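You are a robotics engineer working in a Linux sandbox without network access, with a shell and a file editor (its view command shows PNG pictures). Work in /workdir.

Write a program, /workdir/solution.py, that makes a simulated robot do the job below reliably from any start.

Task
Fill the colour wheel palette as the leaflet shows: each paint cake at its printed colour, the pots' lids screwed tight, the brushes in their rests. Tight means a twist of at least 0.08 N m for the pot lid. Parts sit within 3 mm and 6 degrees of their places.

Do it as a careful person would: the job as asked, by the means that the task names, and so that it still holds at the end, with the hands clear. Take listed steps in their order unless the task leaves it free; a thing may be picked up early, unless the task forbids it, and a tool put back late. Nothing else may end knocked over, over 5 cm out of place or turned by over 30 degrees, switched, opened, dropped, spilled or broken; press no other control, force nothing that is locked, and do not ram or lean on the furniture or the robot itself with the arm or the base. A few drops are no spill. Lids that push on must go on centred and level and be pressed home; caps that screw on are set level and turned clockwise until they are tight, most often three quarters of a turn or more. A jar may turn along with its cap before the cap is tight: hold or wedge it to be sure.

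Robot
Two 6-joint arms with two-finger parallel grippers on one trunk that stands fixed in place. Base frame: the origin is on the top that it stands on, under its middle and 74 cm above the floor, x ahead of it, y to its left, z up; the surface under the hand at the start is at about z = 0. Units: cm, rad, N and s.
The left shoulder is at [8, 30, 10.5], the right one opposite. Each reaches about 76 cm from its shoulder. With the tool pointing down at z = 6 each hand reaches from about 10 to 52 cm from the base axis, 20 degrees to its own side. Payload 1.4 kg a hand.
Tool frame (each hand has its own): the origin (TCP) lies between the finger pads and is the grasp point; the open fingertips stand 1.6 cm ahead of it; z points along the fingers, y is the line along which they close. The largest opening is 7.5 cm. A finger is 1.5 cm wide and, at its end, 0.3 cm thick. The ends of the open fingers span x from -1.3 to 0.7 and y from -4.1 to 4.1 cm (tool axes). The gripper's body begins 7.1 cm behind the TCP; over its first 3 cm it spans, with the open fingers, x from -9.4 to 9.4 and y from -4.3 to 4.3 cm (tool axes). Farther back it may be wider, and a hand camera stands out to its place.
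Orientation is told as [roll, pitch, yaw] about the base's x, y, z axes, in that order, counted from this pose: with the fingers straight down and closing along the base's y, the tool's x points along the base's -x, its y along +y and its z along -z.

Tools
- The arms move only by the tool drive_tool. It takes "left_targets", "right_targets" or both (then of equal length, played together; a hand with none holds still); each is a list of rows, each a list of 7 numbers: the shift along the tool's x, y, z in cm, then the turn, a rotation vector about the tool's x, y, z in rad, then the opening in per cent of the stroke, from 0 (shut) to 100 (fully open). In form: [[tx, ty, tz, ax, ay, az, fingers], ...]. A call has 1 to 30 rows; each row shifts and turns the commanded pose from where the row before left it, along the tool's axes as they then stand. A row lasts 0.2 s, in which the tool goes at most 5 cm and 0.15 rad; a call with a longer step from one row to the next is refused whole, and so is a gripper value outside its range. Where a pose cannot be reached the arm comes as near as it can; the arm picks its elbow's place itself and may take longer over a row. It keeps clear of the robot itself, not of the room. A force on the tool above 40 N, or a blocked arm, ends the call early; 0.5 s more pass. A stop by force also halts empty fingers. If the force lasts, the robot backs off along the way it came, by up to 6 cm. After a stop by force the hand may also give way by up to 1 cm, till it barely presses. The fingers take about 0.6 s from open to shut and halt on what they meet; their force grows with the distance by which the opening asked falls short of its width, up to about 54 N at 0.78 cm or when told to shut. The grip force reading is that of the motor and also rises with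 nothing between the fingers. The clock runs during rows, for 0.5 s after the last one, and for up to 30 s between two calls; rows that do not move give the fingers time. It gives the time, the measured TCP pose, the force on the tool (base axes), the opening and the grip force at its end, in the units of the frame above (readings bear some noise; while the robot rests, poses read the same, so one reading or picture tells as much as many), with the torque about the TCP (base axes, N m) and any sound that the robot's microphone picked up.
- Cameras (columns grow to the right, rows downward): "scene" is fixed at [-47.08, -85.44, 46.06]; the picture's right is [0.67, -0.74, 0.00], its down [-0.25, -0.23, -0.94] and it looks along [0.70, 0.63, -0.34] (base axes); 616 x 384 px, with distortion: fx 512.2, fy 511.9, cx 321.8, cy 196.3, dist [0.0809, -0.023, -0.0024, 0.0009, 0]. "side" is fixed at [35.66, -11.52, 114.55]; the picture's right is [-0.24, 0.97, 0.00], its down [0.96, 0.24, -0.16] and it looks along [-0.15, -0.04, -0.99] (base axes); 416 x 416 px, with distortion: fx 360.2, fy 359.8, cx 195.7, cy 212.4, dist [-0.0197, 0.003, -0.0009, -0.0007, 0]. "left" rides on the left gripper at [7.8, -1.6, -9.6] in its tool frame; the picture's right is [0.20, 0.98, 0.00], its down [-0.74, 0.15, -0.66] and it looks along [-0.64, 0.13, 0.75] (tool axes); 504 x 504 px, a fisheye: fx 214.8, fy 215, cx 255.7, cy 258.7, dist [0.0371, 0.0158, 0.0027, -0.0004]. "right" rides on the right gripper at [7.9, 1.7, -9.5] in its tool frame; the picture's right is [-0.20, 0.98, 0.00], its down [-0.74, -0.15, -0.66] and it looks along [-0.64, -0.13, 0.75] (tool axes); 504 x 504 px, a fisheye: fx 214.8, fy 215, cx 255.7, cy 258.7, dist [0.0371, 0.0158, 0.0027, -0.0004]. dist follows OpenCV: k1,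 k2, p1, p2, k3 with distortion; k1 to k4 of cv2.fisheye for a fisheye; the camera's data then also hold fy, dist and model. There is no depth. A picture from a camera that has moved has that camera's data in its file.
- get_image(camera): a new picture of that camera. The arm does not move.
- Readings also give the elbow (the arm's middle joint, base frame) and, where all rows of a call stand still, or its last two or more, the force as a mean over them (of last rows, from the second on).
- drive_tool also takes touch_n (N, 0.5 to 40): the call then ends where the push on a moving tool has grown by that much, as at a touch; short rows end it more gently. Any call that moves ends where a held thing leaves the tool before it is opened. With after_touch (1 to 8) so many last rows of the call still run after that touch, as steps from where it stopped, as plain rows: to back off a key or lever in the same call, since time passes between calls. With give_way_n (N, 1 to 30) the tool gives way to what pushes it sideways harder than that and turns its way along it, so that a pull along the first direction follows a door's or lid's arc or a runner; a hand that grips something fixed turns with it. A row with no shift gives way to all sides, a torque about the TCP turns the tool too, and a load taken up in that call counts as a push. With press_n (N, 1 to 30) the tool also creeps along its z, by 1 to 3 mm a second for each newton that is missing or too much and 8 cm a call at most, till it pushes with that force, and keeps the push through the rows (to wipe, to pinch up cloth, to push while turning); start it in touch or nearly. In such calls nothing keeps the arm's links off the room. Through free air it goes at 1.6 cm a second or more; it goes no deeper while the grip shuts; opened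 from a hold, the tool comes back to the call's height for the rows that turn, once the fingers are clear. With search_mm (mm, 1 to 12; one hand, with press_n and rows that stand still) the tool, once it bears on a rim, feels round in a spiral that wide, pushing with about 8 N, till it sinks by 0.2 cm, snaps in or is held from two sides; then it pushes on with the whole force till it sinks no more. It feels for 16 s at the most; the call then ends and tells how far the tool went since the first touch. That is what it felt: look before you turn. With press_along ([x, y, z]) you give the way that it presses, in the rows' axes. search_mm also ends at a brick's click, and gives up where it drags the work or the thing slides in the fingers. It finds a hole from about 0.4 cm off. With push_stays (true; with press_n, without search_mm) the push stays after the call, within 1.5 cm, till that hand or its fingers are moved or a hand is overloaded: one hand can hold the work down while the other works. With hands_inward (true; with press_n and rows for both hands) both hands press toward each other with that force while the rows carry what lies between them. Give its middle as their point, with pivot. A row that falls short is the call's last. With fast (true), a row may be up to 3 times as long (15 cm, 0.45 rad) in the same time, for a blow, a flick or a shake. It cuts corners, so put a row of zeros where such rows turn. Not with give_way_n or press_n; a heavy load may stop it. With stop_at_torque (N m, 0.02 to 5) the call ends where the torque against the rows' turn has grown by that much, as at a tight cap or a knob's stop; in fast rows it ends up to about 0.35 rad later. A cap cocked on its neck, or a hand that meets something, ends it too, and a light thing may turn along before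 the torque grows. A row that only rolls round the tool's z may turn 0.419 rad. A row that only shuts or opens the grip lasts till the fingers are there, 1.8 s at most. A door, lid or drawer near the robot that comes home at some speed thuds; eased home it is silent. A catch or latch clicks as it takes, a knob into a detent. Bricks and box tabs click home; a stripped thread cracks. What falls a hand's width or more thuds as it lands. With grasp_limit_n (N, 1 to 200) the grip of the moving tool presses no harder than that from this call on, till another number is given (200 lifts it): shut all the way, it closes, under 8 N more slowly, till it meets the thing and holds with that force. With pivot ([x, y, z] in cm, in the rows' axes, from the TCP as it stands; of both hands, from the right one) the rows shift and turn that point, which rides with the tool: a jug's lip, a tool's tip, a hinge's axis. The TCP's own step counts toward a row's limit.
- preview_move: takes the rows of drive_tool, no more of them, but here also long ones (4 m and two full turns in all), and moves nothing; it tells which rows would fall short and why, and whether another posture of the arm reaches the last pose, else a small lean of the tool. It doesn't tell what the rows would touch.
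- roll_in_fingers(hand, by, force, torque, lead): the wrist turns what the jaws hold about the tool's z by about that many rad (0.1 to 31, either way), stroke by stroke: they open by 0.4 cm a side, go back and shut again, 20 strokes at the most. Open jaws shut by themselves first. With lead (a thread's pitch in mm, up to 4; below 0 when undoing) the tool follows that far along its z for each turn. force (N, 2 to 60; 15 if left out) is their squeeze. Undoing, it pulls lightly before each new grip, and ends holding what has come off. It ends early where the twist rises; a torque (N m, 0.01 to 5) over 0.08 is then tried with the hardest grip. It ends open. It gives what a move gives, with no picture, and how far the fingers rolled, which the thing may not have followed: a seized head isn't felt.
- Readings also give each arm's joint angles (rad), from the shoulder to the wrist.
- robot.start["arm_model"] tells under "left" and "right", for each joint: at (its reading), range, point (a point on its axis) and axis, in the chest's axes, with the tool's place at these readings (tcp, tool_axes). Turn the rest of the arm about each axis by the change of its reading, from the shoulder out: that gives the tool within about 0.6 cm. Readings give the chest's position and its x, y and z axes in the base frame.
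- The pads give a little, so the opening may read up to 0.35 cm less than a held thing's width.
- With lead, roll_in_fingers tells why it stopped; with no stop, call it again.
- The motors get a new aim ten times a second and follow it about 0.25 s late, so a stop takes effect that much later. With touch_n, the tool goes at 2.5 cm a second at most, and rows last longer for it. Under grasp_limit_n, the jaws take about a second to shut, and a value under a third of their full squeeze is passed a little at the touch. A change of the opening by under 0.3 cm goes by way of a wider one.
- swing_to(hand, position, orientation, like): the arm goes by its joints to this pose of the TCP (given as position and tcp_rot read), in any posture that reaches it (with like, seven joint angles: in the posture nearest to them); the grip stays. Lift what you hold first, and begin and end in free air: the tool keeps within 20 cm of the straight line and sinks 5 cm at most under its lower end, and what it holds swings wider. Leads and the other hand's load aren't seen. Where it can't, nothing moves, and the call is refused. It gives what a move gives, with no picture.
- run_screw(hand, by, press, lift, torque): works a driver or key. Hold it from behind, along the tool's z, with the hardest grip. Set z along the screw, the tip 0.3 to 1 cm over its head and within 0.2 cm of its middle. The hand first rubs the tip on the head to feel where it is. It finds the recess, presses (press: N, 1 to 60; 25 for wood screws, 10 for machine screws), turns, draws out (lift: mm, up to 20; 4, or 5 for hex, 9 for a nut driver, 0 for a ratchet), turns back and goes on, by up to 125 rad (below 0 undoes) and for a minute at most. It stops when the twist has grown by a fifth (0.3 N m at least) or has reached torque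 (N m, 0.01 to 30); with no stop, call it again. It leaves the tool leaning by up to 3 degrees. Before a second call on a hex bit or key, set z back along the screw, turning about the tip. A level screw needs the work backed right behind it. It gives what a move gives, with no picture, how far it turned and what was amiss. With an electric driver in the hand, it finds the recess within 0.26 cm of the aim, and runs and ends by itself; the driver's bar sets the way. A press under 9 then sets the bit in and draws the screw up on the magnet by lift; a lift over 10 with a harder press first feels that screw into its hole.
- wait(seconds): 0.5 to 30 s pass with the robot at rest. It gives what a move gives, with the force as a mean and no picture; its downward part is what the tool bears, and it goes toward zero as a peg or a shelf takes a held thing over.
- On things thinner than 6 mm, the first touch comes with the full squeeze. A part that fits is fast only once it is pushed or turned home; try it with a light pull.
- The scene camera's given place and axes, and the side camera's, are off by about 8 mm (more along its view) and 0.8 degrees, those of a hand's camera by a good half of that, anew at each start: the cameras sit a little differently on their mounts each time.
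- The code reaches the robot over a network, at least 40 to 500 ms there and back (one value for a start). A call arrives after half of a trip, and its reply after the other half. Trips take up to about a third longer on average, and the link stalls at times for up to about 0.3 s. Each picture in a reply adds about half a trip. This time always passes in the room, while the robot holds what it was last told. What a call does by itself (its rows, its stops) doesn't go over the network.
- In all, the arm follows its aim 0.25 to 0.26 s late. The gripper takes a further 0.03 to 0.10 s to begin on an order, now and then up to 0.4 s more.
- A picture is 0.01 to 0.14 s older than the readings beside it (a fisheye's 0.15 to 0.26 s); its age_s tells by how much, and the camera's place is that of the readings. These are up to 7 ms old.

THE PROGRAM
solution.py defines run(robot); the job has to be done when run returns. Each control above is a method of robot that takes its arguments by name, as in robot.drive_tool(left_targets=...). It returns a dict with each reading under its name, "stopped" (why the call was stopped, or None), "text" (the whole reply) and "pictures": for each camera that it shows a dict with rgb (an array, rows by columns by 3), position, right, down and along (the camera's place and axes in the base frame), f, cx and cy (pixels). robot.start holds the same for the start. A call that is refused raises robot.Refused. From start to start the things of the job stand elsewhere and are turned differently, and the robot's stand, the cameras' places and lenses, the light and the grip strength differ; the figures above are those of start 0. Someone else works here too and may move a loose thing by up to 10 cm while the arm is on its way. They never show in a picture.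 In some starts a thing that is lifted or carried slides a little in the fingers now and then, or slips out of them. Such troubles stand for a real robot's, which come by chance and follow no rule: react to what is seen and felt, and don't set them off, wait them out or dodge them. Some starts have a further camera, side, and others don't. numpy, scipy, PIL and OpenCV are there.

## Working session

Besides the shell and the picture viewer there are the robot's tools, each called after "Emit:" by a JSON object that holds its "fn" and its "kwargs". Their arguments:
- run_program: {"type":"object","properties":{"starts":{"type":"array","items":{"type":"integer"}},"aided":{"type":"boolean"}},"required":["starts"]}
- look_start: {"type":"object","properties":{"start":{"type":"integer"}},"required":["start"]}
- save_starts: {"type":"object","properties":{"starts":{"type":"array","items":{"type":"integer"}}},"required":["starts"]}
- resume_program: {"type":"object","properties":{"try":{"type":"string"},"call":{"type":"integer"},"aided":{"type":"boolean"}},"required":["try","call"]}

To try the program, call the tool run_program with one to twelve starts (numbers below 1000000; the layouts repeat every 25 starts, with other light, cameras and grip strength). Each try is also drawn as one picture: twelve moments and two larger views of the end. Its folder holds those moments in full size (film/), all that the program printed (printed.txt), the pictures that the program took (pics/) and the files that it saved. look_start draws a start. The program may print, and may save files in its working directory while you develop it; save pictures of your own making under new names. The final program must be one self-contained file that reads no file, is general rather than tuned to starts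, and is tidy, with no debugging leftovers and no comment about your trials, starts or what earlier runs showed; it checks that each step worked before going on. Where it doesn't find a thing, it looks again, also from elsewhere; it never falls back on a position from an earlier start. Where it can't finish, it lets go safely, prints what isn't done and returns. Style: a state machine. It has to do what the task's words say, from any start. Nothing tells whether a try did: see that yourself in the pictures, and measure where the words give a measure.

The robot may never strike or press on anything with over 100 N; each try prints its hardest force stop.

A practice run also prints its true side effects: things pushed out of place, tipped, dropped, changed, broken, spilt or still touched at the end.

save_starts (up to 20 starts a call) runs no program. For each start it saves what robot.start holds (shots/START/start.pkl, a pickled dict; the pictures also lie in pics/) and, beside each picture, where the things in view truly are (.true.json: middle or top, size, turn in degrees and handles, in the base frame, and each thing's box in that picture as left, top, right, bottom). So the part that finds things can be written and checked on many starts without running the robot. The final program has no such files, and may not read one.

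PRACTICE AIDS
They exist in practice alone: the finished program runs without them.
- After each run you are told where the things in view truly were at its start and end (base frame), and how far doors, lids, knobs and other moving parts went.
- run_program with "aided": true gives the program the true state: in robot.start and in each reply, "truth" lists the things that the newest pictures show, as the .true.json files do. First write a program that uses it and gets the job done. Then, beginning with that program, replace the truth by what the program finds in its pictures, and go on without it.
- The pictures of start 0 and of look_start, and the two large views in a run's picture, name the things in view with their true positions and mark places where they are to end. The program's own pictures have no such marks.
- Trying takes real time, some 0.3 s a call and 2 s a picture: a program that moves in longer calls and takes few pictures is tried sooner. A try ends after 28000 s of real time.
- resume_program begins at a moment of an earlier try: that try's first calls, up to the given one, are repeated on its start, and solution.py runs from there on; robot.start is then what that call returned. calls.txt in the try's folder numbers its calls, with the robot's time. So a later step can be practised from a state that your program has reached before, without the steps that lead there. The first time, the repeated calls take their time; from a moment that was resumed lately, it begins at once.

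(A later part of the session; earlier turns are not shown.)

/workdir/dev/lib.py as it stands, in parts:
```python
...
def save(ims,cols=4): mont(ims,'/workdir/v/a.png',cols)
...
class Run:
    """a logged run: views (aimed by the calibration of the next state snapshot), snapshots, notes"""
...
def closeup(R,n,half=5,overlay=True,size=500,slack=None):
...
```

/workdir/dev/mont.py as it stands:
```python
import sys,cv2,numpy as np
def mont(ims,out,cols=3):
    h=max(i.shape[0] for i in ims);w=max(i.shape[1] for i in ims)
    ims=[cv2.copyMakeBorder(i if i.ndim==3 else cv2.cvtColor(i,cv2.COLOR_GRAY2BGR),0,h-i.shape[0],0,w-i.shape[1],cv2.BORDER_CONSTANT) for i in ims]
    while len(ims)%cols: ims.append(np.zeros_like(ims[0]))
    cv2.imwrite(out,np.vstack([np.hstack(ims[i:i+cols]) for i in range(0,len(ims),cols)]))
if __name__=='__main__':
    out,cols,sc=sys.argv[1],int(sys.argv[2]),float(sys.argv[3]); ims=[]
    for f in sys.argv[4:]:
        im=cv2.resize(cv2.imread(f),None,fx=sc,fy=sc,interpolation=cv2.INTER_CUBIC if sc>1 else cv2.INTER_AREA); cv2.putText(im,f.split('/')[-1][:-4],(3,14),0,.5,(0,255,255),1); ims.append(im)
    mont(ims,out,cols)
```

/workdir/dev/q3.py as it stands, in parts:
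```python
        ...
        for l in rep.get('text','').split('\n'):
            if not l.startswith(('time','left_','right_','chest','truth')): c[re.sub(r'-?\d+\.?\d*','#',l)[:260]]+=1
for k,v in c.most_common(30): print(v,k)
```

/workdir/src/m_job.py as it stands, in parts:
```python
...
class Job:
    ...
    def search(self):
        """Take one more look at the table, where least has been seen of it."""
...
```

```bash
cd /workdir; python - <<'E'
import re
def show(r,a,b,step=4):
    k=0
    for l in open('runs/%s/trace.txt'%r):
        n=int(l.split()[0])
        if not a<=n<=b or any(w in l for w in('settle','choose_part','carry','load [','align')): continue
        if 'tot' in l:
            k+=1
            M=float(re.search(r'M \[.*?, .*?, (.*?)\]',l)[1])
            if k%step and not(.12<abs(M)<.45): continue
            l=re.sub(r'lag \[.*?\]','',l)
        print(re.sub(r' +',' ',l.rstrip())[:330 if 'roll' in l or '!!' in l else 120])
print('--101');show('015_start101',345,440,9)
print('--119');show('015_start119',100,200,6)
E
cd dev; python - <<'E'
from lib import *
import re,collections
c=collections.Counter()
for r in('015_start101','015_start109','015_start119'):
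    for n,(nm,kw,rep) in Run(r).calls.items():
        for l in rep.get('text','').split('\n'):
            if not l.startswith(('time','left_','right_','chest','truth')): c[re.sub(r'-?\d+\.?\d*','#',l)[:200]]+=1
for k,v in c.most_common(30): print(v,k)
E
```

```text
--101
345 453 palette [-0.228 0.057 0.016 -0.008 -0.004 0.001] [-0.531 -0.039 1.561 -0.003 0.046 -0.005]
349 457 palette [ 0.003 0.029 -0.016 -0.008 -0.004 -0. ] [ 0.268 -0.057 0.633 -0.001 -0.02 0.044]
353 461 palette [ 0.051 -0.038 0.012 -0.009 -0.005 -0.001] [ 0.058 0.013 0.414 0.008 -0.016 -0.018]
356 464 palette [-0.02 0.144 0.059 -0.002 -0.004 0.002] [-0.033 0.062 0.756 0.007 -0.006 0.039]
356 464 insert lid right
357 466 range -2.9000000000000004 1.0
358 500 roll ['time_s: 500.5', 'right_position: [38.56, -31.04, 7.29]', 'right_tcp_rot: [-0.084, 0.168, -2.136]', 'right_wrist_force: [4.3, -1.1, 0.9]', 'right_ft_torque: [-0.02, 0.0, 0.06]', 'right_opening: 4.24', 'right_gripper_force: 12.0', 'right_joint angles: [-0.253, 0.18, 0.0, 1.88, 1.114, 1.386, 1.873]', 'right_elbow: [1
359 531 roll ['time_s: 531.1', 'right_position: [38.68, -30.91, 6.68]', 'right_tcp_rot: [-0.113, 0.159, -2.272]', 'right_wrist_force: [2.2, -1.4, 1.3]', 'right_ft_torque: [-0.06, -0.03, 0.03]', 'right_opening: 4.24', 'right_gripper_force: 11.4', 'right_joint angles: [-0.246, 0.173, 0.0, 1.911, 1.091, 1.379, 2.014]', 'right_elbow
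360 589 roll ['time_s: 588.7', 'right_position: [38.36, -31.34, 8.72]', 'right_tcp_rot: [-0.122, 0.159, -2.321]', 'right_wrist_force: [1.3, -0.8, 0.6]', 'right_mean force: [1.31, -0.6, 0.9]', 'right_ft_torque: [0.01, 0.05, 0.0]', 'right_opening: 0.0', 'right_gripper_force: 0.1', 'right_joint angles: [-0.262, 0.138, 0.0, 1.869, 1
363 593 recover lid right
364 594 search lid right
368 599 search lid right
371 605 search lid right
374 611 search lid right
377 618 search lid right
381 631 search lid right
384 637 search lid right
388 648 search lid right
391 653 search lid right
394 659 search lid right
399 669 search lid left
402 675 search lid left
405 682 search lid left
408 690 search lid left
411 699 search lid left
414 705 search lid left
418 715 search lid left
424 730 search lid right
427 736 search lid right
430 743 search lid right
433 750 finish lid right
--119
101 226 search None left
104 232 search None left
107 240 search None left
110 248 search None left
115 258 search None right
118 266 search None right
121 273 plan pot right final True cost 1.6 pitch 10 [ 27.142 -51.577 1.8 ]
121 273 reach pot right
124 281 grasp pot right
128 290 opening 4.46 [-0.073 0. -0.035 0. -0. 0. ]
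131 295 palette [ 0.058 0.007 -0.03 -0.002 -0.004 -0.002] [-0.188 0.232 1.974 0.013 0.042 -0.013]
135 299 palette [-0.02 0.073 0.021 0.001 -0.003 -0. ] [-0.05 -0.066 1.668 0.009 0.031 -0.023]
135 299 insert pot right
138 304 !! Setback('it did not go into its place')
138 304 recover pot right
141 306 palette [-0.047 -0.072 0.038 -0. -0.001 0.001] [-0.032 -0.049 2.226 0.003 -0.002 -0.004]
145 310 palette [-0.004 0.033 0.09 0.003 -0.002 0.001] [-0.061 -0.005 1.58 -0.003 0.002 0.006]
149 314 palette [-0.008 0.015 0.087 0.003 -0.001 -0.001] [ 0.007 -0.05 1.698 -0.007 -0.005 0.005]
149 314 insert pot right
151 318 release pot right
153 321 check pot right
154 321 palette [-0.035 -0.006 0.072 0.002 -0.002 0.001]
154 321 verdict pot 0.8125 156 [-0.04 0.025 -0.067 0.004 0.015 -0.008]
154 321 plan pot right final True cost 1.6 pitch 10 [ 24.815 -40.379 1.8 ]
154 321 reach pot right
157 326 grasp pot right
160 334 opening 4.34 [-0.132 0. -0.014 0. -0. 0. ]
163 337 palette [ 0.143 0.024 -0.022 -0.002 -0.003 0.001] [-0.199 0.085 2.319 -0.001 0.007 -0.001]
167 341 palette [ 0.039 0.038 -0.009 -0.002 -0.001 -0.004] [ 0.11 0.012 1.721 -0.002 0.005 0.004]
167 341 insert pot right
169 344 release pot right
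171 348 check pot right
172 348 palette [-0.02 -0.007 0.004 -0.001 -0.002 0.001]
172 348 verdict pot 0.8092783505154639 157 [ 0.092 0.019 0.018 0.006 -0.018 0.019]
172 348 plan lid right final True cost 3.6 pitch 0 [ 36.973 -44.438 0.75 ]
172 348 reach lid right
175 352 grasp lid right
178 358 opening 4.18 [-0.025 0. 0.059 0. 0. 0. ]
181 364 palette [-0.017 -0.054 -0.03 -0.002 -0.004 0. ] [ 0.022 0.065 1.376 -0.002 -0.022 -0.004]
184 368 palette [-0.071 -0.004 -0.031 -0.002 -0.002 0.001] [ 0.008 -0.061 0.869 -0.003 -0.014 0.023]
184 368 insert lid right
185 370 range -3.1 0.30000000000000004
191 377 tot 0.60 off [ 0.111 -0.006 -0.137 0.02 ] F [-5.5, 0.1, -1.5] M [-0.03, -0.03, 0.07] []
197 383 tot 1.20 off [ 0.057 -0.018 -0.161 0.019] F [-6.4, -0.5, -1.8] M [-0.02, -0.09, 0.08] []
990 right joints allow a turn about the tool's z of: [#, #]
234 taken
170 every row is in reach
56 left joints allow a turn about the tool's z of: [#, #]
6 fingers rolled: #
6 strokes: #
3 stopped: the arm has no room for the strokes
2 stopped: the grip shut on nothing
2 right hand out of reach, approached as far as the arm can: row # (row #: joint # at its end (# is at the shoulder); short by # cm and # rad)
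1 stopped in row # (right hand): the held thing left the tool; the commanded pose is now the measured one
```

```bash
cd /workdir; cat > dev/sh.py <<'E'
import re,sys
def show(r,a,b,step=4,skip=('settle','choose_part','carry','align','search','recover')):
    k=0
    for l in open('/workdir/runs/%s/trace.txt'%r):
        n=int(l.split()[0])
        if not a<=n<=b or any(w in l for w in skip): continue
        if 'tot' in l:
            k+=1
            M=float(re.search(r'M \[.*?, .*?, (.*?)\]',l)[1])
            if k%step and not(.13<abs(M)<.4): continue
            l=re.sub(r'lag \[.*?\]','',l)
        if 'palette' in l and l.count('[')>1: l=re.sub(r'palette \[.*?\]','pal',l)
        print(re.sub(r' +',' ',l.rstrip())[:130])
if __name__=='__main__': show(sys.argv[1],*map(int,sys.argv[2:]))
E
python dev/sh.py 015_start119 197 330 8 | head -70; echo; python dev/sh.py 015_start109 100 250 8 | head -70
```

```text
204 391 tot 1.90 off [ 0.081 -0.056 -0.208 0.02 ] F [6.0, 0.1, 0.2] M [-0.02, 0.0, 0.04] []
212 400 tot 2.70 off [ 0.2 -0.014 -0.161 0.021] F [6.5, -0.3, 1.7] M [-0.09, 0.02, 0.08] []
219 412 pal [ 0.008 -0.031 -0.008 -0.014 0.012 0.309]
219 412 lid seen 0.81 [-0.12 0.126 0.038 0.003 0.028 -0. ] z [11.991 9.947 5.65 ]
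224 419 tot 3.50 off [-0.05 -0.088 -0.116 0.017] F [-3.9, -1.4, -0.8] M [0.02, 0.02, 0.04] []
232 428 tot 4.30 off [-0.106 -0.011 -0.214 0.019] F [-5.6, -0.8, -0.5] M [-0.04, -0.05, 0.06] []
240 437 tot 5.10 off [-0.141 -0.101 -0.244 0.021] F [-5.0, -0.3, 0.1] M [-0.12, 0.05, 0.06] []
248 446 tot 5.90 off [-0.072 -0.128 -0.248 0.022] F [5.7, 0.0, 1.4] M [-0.05, 0.03, 0.07] []
257 460 pal [ 0.01 -0.011 -0.185 -0.011 0.014 0.305]
257 460 lid seen 0.81 [-0.062 0.123 0.042 -0.008 0.022 0. ] z [11.94 9.903 5.476]
260 465 tot 6.70 off [-0.055 -0.076 -0.406 0.016] F [-5.4, -0.6, 0.4] M [0.01, -0.04, 0.05] []
268 474 tot 7.50 off [-0.027 0.012 -0.392 0.019] F [-5.1, -1.3, -0.6] M [-0.05, -0.1, 0.02] []
276 483 tot 8.30 off [-0.064 -0.107 -0.47 0.016] F [-6.5, -0.2, 0.4] M [-0.09, -0.03, 0.08] []
284 492 tot 9.10 off [-0.022 -0.142 -0.375 0.019] F [5.5, -0.1, 2.3] M [-0.03, 0.07, 0.05] []
287 495 tot 9.40 off [-0.051 -0.116 -0.432 0.034] F [5.6, -0.4, 1.9] M [-0.13, 0.06, 0.14] []
288 496 tot 9.50 off [-0.04 -0.134 -0.397 0.038] F [6.7, -0.4, 1.6] M [-0.03, 0.03, 0.21] []
289 497 tot 9.60 off [ 0.02 -0.123 -0.401 0.039] F [5.3, -0.6, 0.2] M [-0.12, 0.05, 0.36] []
292 500 back tot 9.65 off [-0.168 -0.103 -0.52 0.018] F [-6.1, -0.1, 0.3] M [0.0, -0.03, 0.3] []
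293 501 back tot 9.60 off [-0.228 -0.114 -0.583 -0.006] F [-6.5, 1.6, 0.3] M [-0.04, -0.06, -0.06] []
294 502 back tot 9.55 off [-0.208 -0.089 -0.545 -0.019] F [-6.8, 0.7, 0.7] M [-0.02, -0.03, -0.17] []
295 503 back tot 9.50 off [-0.203 -0.065 -0.557 -0.028] F [-5.4, 1.4, 0.6] M [-0.01, 0.05, -0.24] []
296 504 back tot 9.45 off [-0.172 -0.095 -0.53 -0.027] F [-5.9, -0.8, 0.3] M [-0.01, 0.03, -0.2] []
297 505 back tot 9.40 off [-0.198 -0.072 -0.513 -0.027] F [-6.7, 0.6, 0.5] M [0.0, -0.02, -0.18] []
299 508 back tot 9.30 off [-0.22 -0.062 -0.51 -0.022] F [-7.2, 0.2, 0.1] M [0.04, 0.08, -0.15] []
301 510 tot 9.40 off [-0.148 -0.105 -0.448 0.018] F [6.3, 0.6, 2.1] M [-0.05, 0.09, 0.15] []
302 511 tot 9.45 off [-0.084 -0.126 -0.464 0.023] F [5.6, 0.8, 1.8] M [-0.09, 0.07, 0.17] []
303 512 tot 9.50 off [-0.118 -0.109 -0.437 0.028] F [5.4, -0.8, 1.0] M [-0.05, 0.1, 0.2] []
304 513 tot 9.55 off [-0.123 -0.117 -0.449 0.029] F [4.5, 0.2, 0.8] M [-0.06, -0.02, 0.17] []
305 514 tot 9.60 off [-0.109 -0.094 -0.416 0.026] F [5.9, 0.1, 1.8] M [-0.06, 0.09, 0.22] []
306 515 tot 9.65 off [-0.161 -0.049 -0.428 0.026] F [4.6, -0.7, 1.3] M [-0.06, 0.0, 0.16] []
309 519 tot 9.80 off [ 0.012 -0.078 -0.377 0.077] F [5.1, -0.9, 1.1] M [-0.03, -0.05, 0.65] []
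314 528 pal [ 0.108 0.011 -0.413 -0.011 0.014 0.306]
314 528 lid seen 0.84 [-0.138 0.137 0.119 -0.008 0.027 0. ] z [11.92 9.886 5.327]
316 532 tot 9.95 off [ 0.002 -0.145 -0.543 0.021] F [-5.4, -1.5, 0.4] M [0.02, -0.12, 0.32] []
321 537 tot 10.20 off [ 0.174 -0.046 -0.587 0.086] F [-5.2, -1.1, -0.5] M [0.03, 0.14, 0.74] []
329 547 tot 10.60 off [ 0.172 -0.034 -0.641 0.058] F [-5.4, -1.3, -0.6] M [-0.04, -0.07, 0.55] []

101 217 load [ 0.116 -0.01 -0.179 -0. -0.031 0. ]
101 217 pal [ 0.102 -0.27 1.328 -0.005 -0.037 -0.008]
106 224 load [-0.103 0.015 0.091 -0.001 0.018 0. ]
106 224 pal [-0.198 -0.061 0.699 0.004 0.016 -0.009]
108 226 load [ 0.136 -0.023 -0.128 -0. -0.023 0. ]
108 226 pal [ 0.279 -0.086 0.674 -0.001 -0.019 -0.014]
112 231 load [ 0.04 -0.004 -0.042 -0. -0.008 0. ]
112 231 pal [-0.036 -0.027 0.793 -0.009 -0.008 -0.053]
112 231 insert lid right
115 236 !! Setback('it did not go into its place')
118 239 load [ 0.007 -0.001 -0.004 -0. -0.002 -0. ]
118 239 pal [-0.134 0.01 1.353 -0.005 0.004 -0.005]
122 244 load [ 0.029 -0.004 -0.032 -0. -0.004 0. ]
122 244 pal [ 0.029 -0.082 0.673 0.003 -0.006 0.013]
122 244 insert lid right
123 246 range -3.1 0.4
131 257 tot 0.80 off [ 0.032 -0.034 -0.301 0.014] F [-5.0, 0.4, -1.3] M [0.03, -0.02, 0.06] []
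139 268 tot 1.60 off [ 0.167 0.05 -0.151 0.02 ] F [6.5, 0.3, -0.1] M [0.01, -0.02, 0.06] []
147 278 tot 2.40 off [ 0.201 0.003 -0.246 0.018] F [5.7, 0.4, 0.3] M [-0.09, -0.04, 0.09] []
157 296 pal [-0.116 0.017 -0.136 -0.01 0.015 0.405]
157 296 lid seen 0.84 [ 0.102 -0.032 0.114 -0.014 -0.016 -0. ] z [11.911 9.953 5.596]
159 300 tot 3.20 off [-0.083 -0.041 -0.33 0.018] F [-3.2, -2.6, -0.4] M [-0.04, -0.01, 0.05] []
167 311 tot 4.00 off [-0.124 -0.026 -0.358 0.019] F [-4.2, -0.2, 0.2] M [-0.03, -0.02, 0.07] []
175 322 tot 4.80 off [-0.109 -0.035 -0.37 0.017] F [-5.2, -0.1, -0.3] M [-0.03, 0.05, 0.06] []
183 332 tot 5.60 off [-0.112 0.021 -0.328 0.021] F [5.4, 0.1, 1.7] M [-0.09, 0.0, 0.08] []
191 343 tot 6.40 off [-0.161 0.046 -0.364 0.022] F [4.0, 0.3, 1.3] M [0.03, -0.02, 0.02] []
196 354 pal [-0.133 -0.068 -0.289 -0.009 0.012 0.406]
196 354 lid seen 0.88 [ 0.164 0.019 0.035 -0. -0.02 0. ] z [11.892 9.968 5.364]
203 365 tot 7.20 off [-0.203 -0.046 -0.455 0.018] F [-5.2, -0.4, 0.2] M [-0.07, -0.07, 0.07] []
211 376 tot 8.00 off [-0.174 -0.02 -0.503 0.017] F [-5.6, 0.0, 0.3] M [-0.03, -0.01, 0.06] []
219 386 tot 8.80 off [-0.102 -0.006 -0.392 0.017] F [5.5, 0.5, 0.9] M [0.0, 0.02, 0.08] []
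227 397 tot 9.60 off [-0.175 0.044 -0.399 0.021] F [4.4, 0.4, 1.1] M [-0.04, 0.04, 0.06] []
235 412 pal [-0.141 -0.05 -0.461 -0.006 0.009 0.41 ]
235 412 lid seen 0.88 [ 0.205 -0.027 -0.018 -0.01 -0.02 0. ] z [11.846 9.976 5.139]
239 420 tot 10.40 off [-0.121 -0.052 -0.611 0.026] F [-3.5, -2.1, 0.2] M [-0.04, 0.02, 0.16] []
240 421 tot 10.50 off [-0.157 -0.034 -0.596 0.028] F [-4.8, -3.1, -0.1] M [0.0, 0.01, 0.15] []
241 422 tot 10.60 off [-0.149 -0.033 -0.584 0.033] F [-5.2, -1.8, -0.6] M [0.01, 0.02, 0.19] []
242 424 tot 10.70 off [-0.162 -0.026 -0.603 0.036] F [-3.5, -0.8, 0.1] M [-0.03, -0.04, 0.19] []
245 427 back tot 10.75 off [-0.089 -0.04 -0.492 0.027] F [5.1, 0.6, 1.5] M [-0.06, 0.13, 0.38] []
248 431 back tot 10.60 off [-0.082 0.064 -0.516 -0.024] F [2.7, 1.4, 1.5] M [-0.06, 0.03, -0.18] []
249 432 back tot 10.55 off [-0.069 -0.003 -0.488 -0.032] F [5.0, 0.6, 0.6] M [-0.03, -0.03, -0.2] []
250 433 back tot 10.50 off [-0.038 -0.067 -0.45 -0.028] F [4.4, 1.4, 1.9] M [-0.04, 0.02, -0.18] []
```

```bash
cd /workdir; python dev/sh.py 015_start119 395 520 80 | grep -v "^[0-9]* [0-9]* load" | head -50; cd dev; cat > q8.py <<'E'
from lib import *
R=Run('015_start119')
ns=[s['n'] for s in R.states if s['name']=='insert' and s['n']>400][:4]
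R2=Run('015_start101');print(ns,[v['n'] for v in R2.V if v['n']>355][:8])
save([closeup(R,n,5,False,400) for n in ns]+[closeup(R,n,5,True,400) for n in ns]+[cv2.resize(cv2.imread(R2.V[k]['file'])[:400,52:452],(400,400)) for k in [k for k,v in enumerate(R2.V) if v['n']>360][:4]],4)
E
python q8.py
```

```text
397 686 pal [ 0.358 -0.137 1.476 -0.003 -0.026 0.003]
402 692 pal [-0.042 -0.024 0.909 -0.008 -0.004 -0.024]
402 692 insert lid right
405 697 !! Setback('it did not go into its place')
408 699 pal [ 0.065 0.042 1.402 0.001 -0.028 -0.004]
412 703 pal [-0.065 -0.012 0.99 -0.002 0.008 0.015]
412 703 insert lid right
415 708 !! Setback('it did not go into its place')
418 710 pal [ 0.146 -0.067 1.403 -0.001 -0.042 -0.001]
423 716 pal [-0.077 -0.057 0.916 -0.006 -0.002 -0.017]
423 716 insert lid right
426 721 !! Setback('it did not go into its place')
429 723 pal [ 0.075 0.244 1.347 0.006 -0.004 0. ]
432 726 pal [-0.083 -0.087 1.025 -0.005 0.021 0.018]
436 730 pal [-0.162 0.008 1.114 -0.009 0.04 -0.004]
440 734 pal [-0.22 -0.009 1.095 -0.001 0.01 0.048]
444 738 pal [-0.228 -0.031 1.101 -0.002 0.014 0.044]
448 742 pal [-0.213 -0.019 1.09 0.002 0.013 0.066]
453 747 pal [-0.053 -0.3 0.992 -0.011 -0.007 -0.076]
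458 753 pal [ 0.031 -0.098 0.948 -0.024 -0.023 -0.054]
458 753 insert lid right
461 758 !! Setback('it did not go into its place')
464 760 pal [-0.288 0.088 1.555 0.003 0.04 0. ]
468 764 pal [ 0.363 -0.095 0.843 0.006 -0.028 0.035]
472 768 pal [ 0.225 -0.104 0.807 -0.003 -0.022 -0.01 ]
476 772 pal [ 0.26 -0.055 0.753 -0.008 -0.03 -0.046]
480 776 pal [ 0.238 -0.065 0.782 -0.009 -0.023 -0.05 ]
484 780 pal [ 0.191 -0.031 0.845 -0.012 -0.013 -0.06 ]
488 784 pal [-0.116 0.032 0.959 -0.005 0.022 0.015]
488 784 insert lid right
491 789 !! Setback('it did not go into its place')
494 791 pal [ 0.828 -0.053 1.057 0.005 -0.108 -0.008]
499 797 pal [-0.02 -0.113 0.905 -0.008 -0.002 0.009]
499 797 insert lid right
502 802 !! Setback('it did not go into its place')
505 804 pal [-0.471 -0.042 1.523 -0.002 0.002 -0.007]
510 810 pal [-0.223 -0.099 0.929 0.001 0.012 -0.026]
514 813 pal [-0.159 -0.064 0.922 -0.003 0.005 -0.043]
518 817 pal [-0.209 -0.035 0.977 -0.005 0.012 -0.048]
[402, 412, 423, 458] [356, 368, 371, 374, 377, 381, 384, 388]
```

View /workdir/v/a.png

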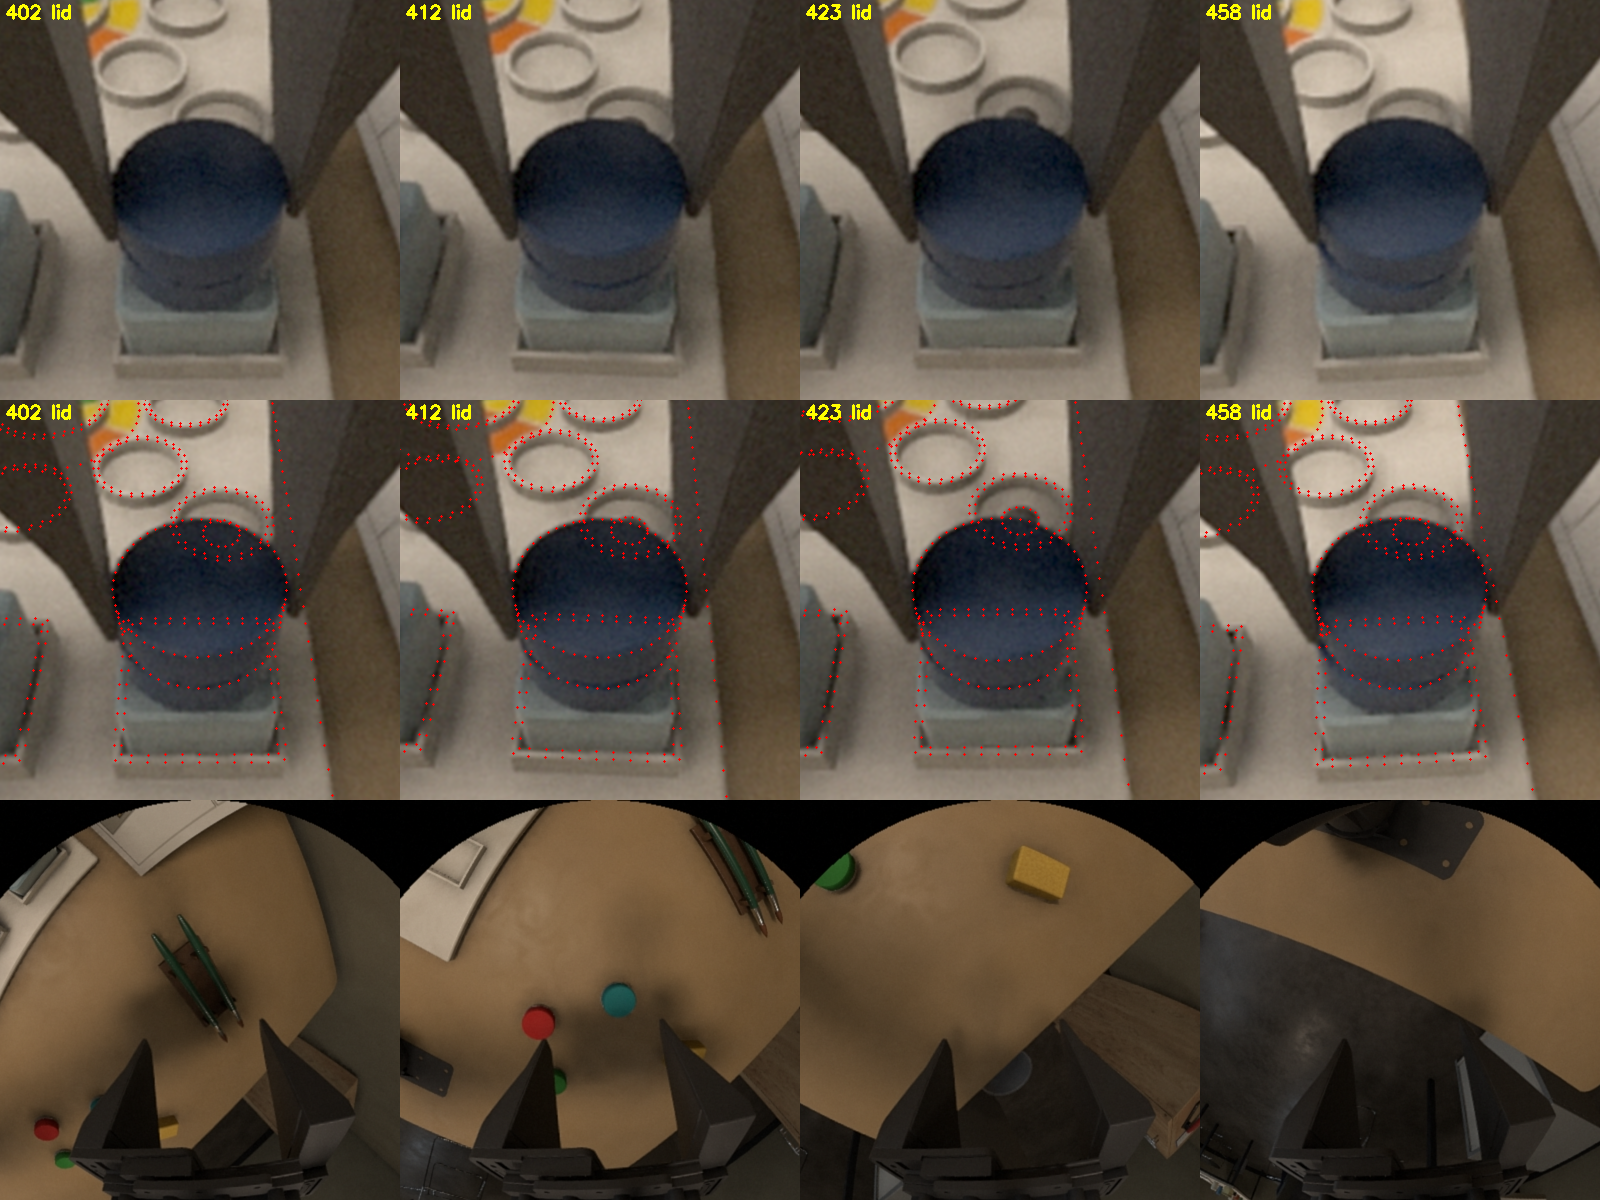

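```bash
cd /workdir/dev; python - <<'E'
from lib import *
for r,a,b in(('015_start101',110,335),('015_start109',120,330),('015_start119',184,402)):
    R=Run(r)
    for d in R.V:
        if a<=d['n']<=b: print(r[-3:],d['n'],[(t['name'][-3:],t['centre'],t['yaw']) for t in d['truth'] if 'pot' in t['name'] or 'pal' in t['name']])
E
python sh.py 015_start109 300 345 | cut -c1-150 | tail -12
```

```text
101 112 [('tte', [36.3, -18.8, 1.3], -89.0), ('pot', [46.5, -30.5, 3.7], 1.0), ('pot', [38.7, -30.6, 3.7], -88.0)]
101 148 [('tte', [36.3, -18.8, 1.3], -89.0), ('pot', [46.5, -30.5, 3.7], 0.0), ('pot', [38.7, -30.6, 3.7], -88.0)]
101 190 [('tte', [36.3, -18.8, 1.3], -89.0), ('pot', [46.5, -30.5, 3.7], -1.0), ('pot', [38.7, -30.6, 3.7], -88.0)]
101 222 [('tte', [36.3, -18.8, 1.3], -89.0), ('pot', [46.5, -30.4, 3.8], -1.0), ('pot', [38.7, -30.6, 3.7], -88.0)]
101 256 [('tte', [36.3, -18.8, 1.3], -89.0), ('pot', [46.5, -30.5, 3.7], 0.0), ('pot', [38.7, -30.6, 3.7], -88.0)]
101 328 [('tte', [36.3, -18.8, 1.3], -90.0), ('pot', [46.4, -30.5, 3.8], -1.0), ('pot', [38.6, -30.6, 3.7], -89.0)]
101 334 [('tte', [36.3, -18.8, 1.3], -90.0), ('pot', [46.3, -30.6, 3.7], 2.0), ('pot', [38.6, -30.6, 3.7], -89.0)]
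109 122 [('tte', [30.5, -17.9, 1.3], -86.0), ('pot', [33.6, -29.5, 3.7], -85.0), ('pot', [41.3, -28.9, 3.7], 95.0)]
109 157 [('tte', [30.5, -17.9, 1.3], -86.0), ('pot', [33.6, -29.5, 3.7], -85.0), ('pot', [41.3, -28.9, 3.7], 93.0)]
109 196 [('tte', [30.5, -17.9, 1.3], -86.0), ('pot', [33.6, -29.5, 3.7], -85.0), ('pot', [41.3, -28.9, 3.7], 93.0)]
109 235 [('tte', [30.5, -17.9, 1.3], -86.0), ('pot', [33.6, -29.5, 3.7], -85.0), ('pot', [41.3, -28.9, 3.7], 93.0)]
109 244 [('tte', [30.5, -17.9, 1.3], -86.0), ('pot', [33.6, -29.5, 3.7], -85.0), ('pot', [41.3, -28.9, 3.7], 92.0)]
109 319 [('tte', [30.5, -17.9, 1.3], -86.0), ('pot', [33.6, -29.5, 3.7], -85.0), ('pot', [41.3, -28.9, 3.7], 93.0)]
109 329 [('tte', [30.5, -17.9, 1.3], -86.0), ('pot', [33.6, -29.5, 3.7], -85.0), ('pot', [41.3, -28.9, 3.8], 92.0)]
119 184 [('tte', [35.2, -17.6, 1.3], -94.0), ('pot', [36.6, -29.6, 3.7], -94.0), ('pot', [44.3, -30.2, 3.7], -5.0)]
119 219 [('tte', [35.2, -17.7, 1.3], -94.0), ('pot', [36.6, -29.6, 3.7], -94.0), ('pot', [44.3, -30.1, 3.7], -5.0)]
119 257 [('tte', [35.2, -17.6, 1.3], -94.0), ('pot', [36.6, -29.6, 3.7], -94.0), ('pot', [44.3, -30.1, 3.7], -5.0)]
119 291 [('tte', [35.2, -17.6, 1.3], -94.0), ('pot', [36.6, -29.6, 3.7], -94.0), ('pot', [44.3, -30.1, 3.7], -6.0)]
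119 314 [('tte', [35.2, -17.6, 1.3], -94.0), ('pot', [36.6, -29.6, 3.7], -94.0), ('pot', [44.3, -30.1, 3.7], -5.0)]
119 349 [('tte', [35.2, -17.7, 1.3], -94.0), ('pot', [36.6, -29.6, 3.7], -94.0), ('pot', [44.3, -30.2, 3.7], -4.0)]
119 352 [('tte', [35.2, -17.7, 1.3], -94.0), ('pot', [36.6, -29.6, 3.7], -94.0), ('pot', [44.3, -30.2, 3.7], -4.0)]
119 355 [('tte', [35.2, -17.7, 1.3], -94.0), ('pot', [36.6, -29.6, 3.7], -94.0), ('pot', [44.3, -30.2, 3.7], -4.0)]
119 358 [('tte', [35.2, -17.7, 1.3], -94.0), ('pot', [36.6, -29.6, 3.7], -94.0), ('pot', [44.3, -30.2, 3.7], -4.0)]
119 361 [('tte', [35.2, -17.7, 1.3], -94.0), ('pot', [36.6, -29.6, 3.7], -94.0), ('pot', [44.3, -30.2, 3.7], -4.0)]
119 364 [('tte', [35.2, -17.7, 1.3], -94.0), ('pot', [36.6, -29.6, 3.7], -94.0), ('pot', [44.3, -30.2, 3.7], -4.0)]
119 367 [('tte', [35.2, -17.7, 1.3], -94.0), ('pot', [36.6, -29.6, 3.7], -94.0), ('pot', [44.3, -30.2, 3.7], -4.0)]
119 370 [('tte', [35.2, -17.7, 1.3], -94.0), ('pot', [36.6, -29.6, 3.7], -94.0), ('pot', [44.3, -30.2, 3.7], -4.0)]
119 374 [('tte', [35.2, -17.7, 1.3], -94.0), ('pot', [36.6, -29.6, 3.7], -94.0), ('pot', [44.3, -30.2, 3.7], -4.0)]
119 377 [('tte', [35.2, -17.7, 1.3], -94.0), ('pot', [36.6, -29.6, 3.7], -94.0), ('pot', [44.3, -30.2, 3.7], -4.0)]
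119 382 [('tte', [35.2, -17.7, 1.3], -94.0), ('pot', [36.6, -29.6, 3.7], -94.0), ('pot', [44.3, -30.2, 3.7], -4.0)]
119 385 [('tte', [35.2, -17.7, 1.3], -94.0), ('pot', [36.6, -29.6, 3.7], -94.0), ('pot', [44.3, -30.2, 3.7], -4.0)]
119 390 [('tte', [35.2, -17.7, 1.3], -94.0), ('pot', [36.6, -29.6, 3.7], -94.0), ('pot', [44.3, -30.2, 3.7], -4.0)]
119 397 [('tte', [35.2, -17.7, 1.3], -94.0), ('pot', [36.6, -29.6, 3.7], -94.0), ('pot', [44.3, -30.2, 3.7], -4.0)]
119 402 [('tte', [35.2, -17.7, 1.3], -94.0), ('pot', [36.6, -29.6, 3.7], -94.0), ('pot', [44.3, -30.2, 3.7], -4.0)]
327 547 tot 13.95 off [-0.233 -0.084 -0.726 0.109] F [-4.5, -2.8, 0.2] M [-0.02, 0.1, 1.03] []
332 553 back tot 13.85 off [-0.241 0.011 -0.666 -0.01 ] F [3.4, 0.7, 0.0] M [-0.04, 0.01, -0.09] []
332 553 release lid right
334 556 check lid right
335 556 palette [ 0.079 0.026 0.093 -0.002 0.001 0.003]
335 556 verdict lid 0.9125 73 [-0.002 -0.003 -0.379 -0.011 0.016 0. ]
335 556 plan lid right final True cost 3.5 pitch 0 [ 38.276 -48.845 0.75 ]
335 556 reach lid right
338 564 grasp lid right
341 572 opening 4.18 [-0.005 0. 0.123 0. 0. 0. ]
344 576 load [-0.014 -0.012 -0.107 0.001 0.041 0. ]
344 576 pal [ 0.064 0.06 1.395 0.002 0.039 -0.004]
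```

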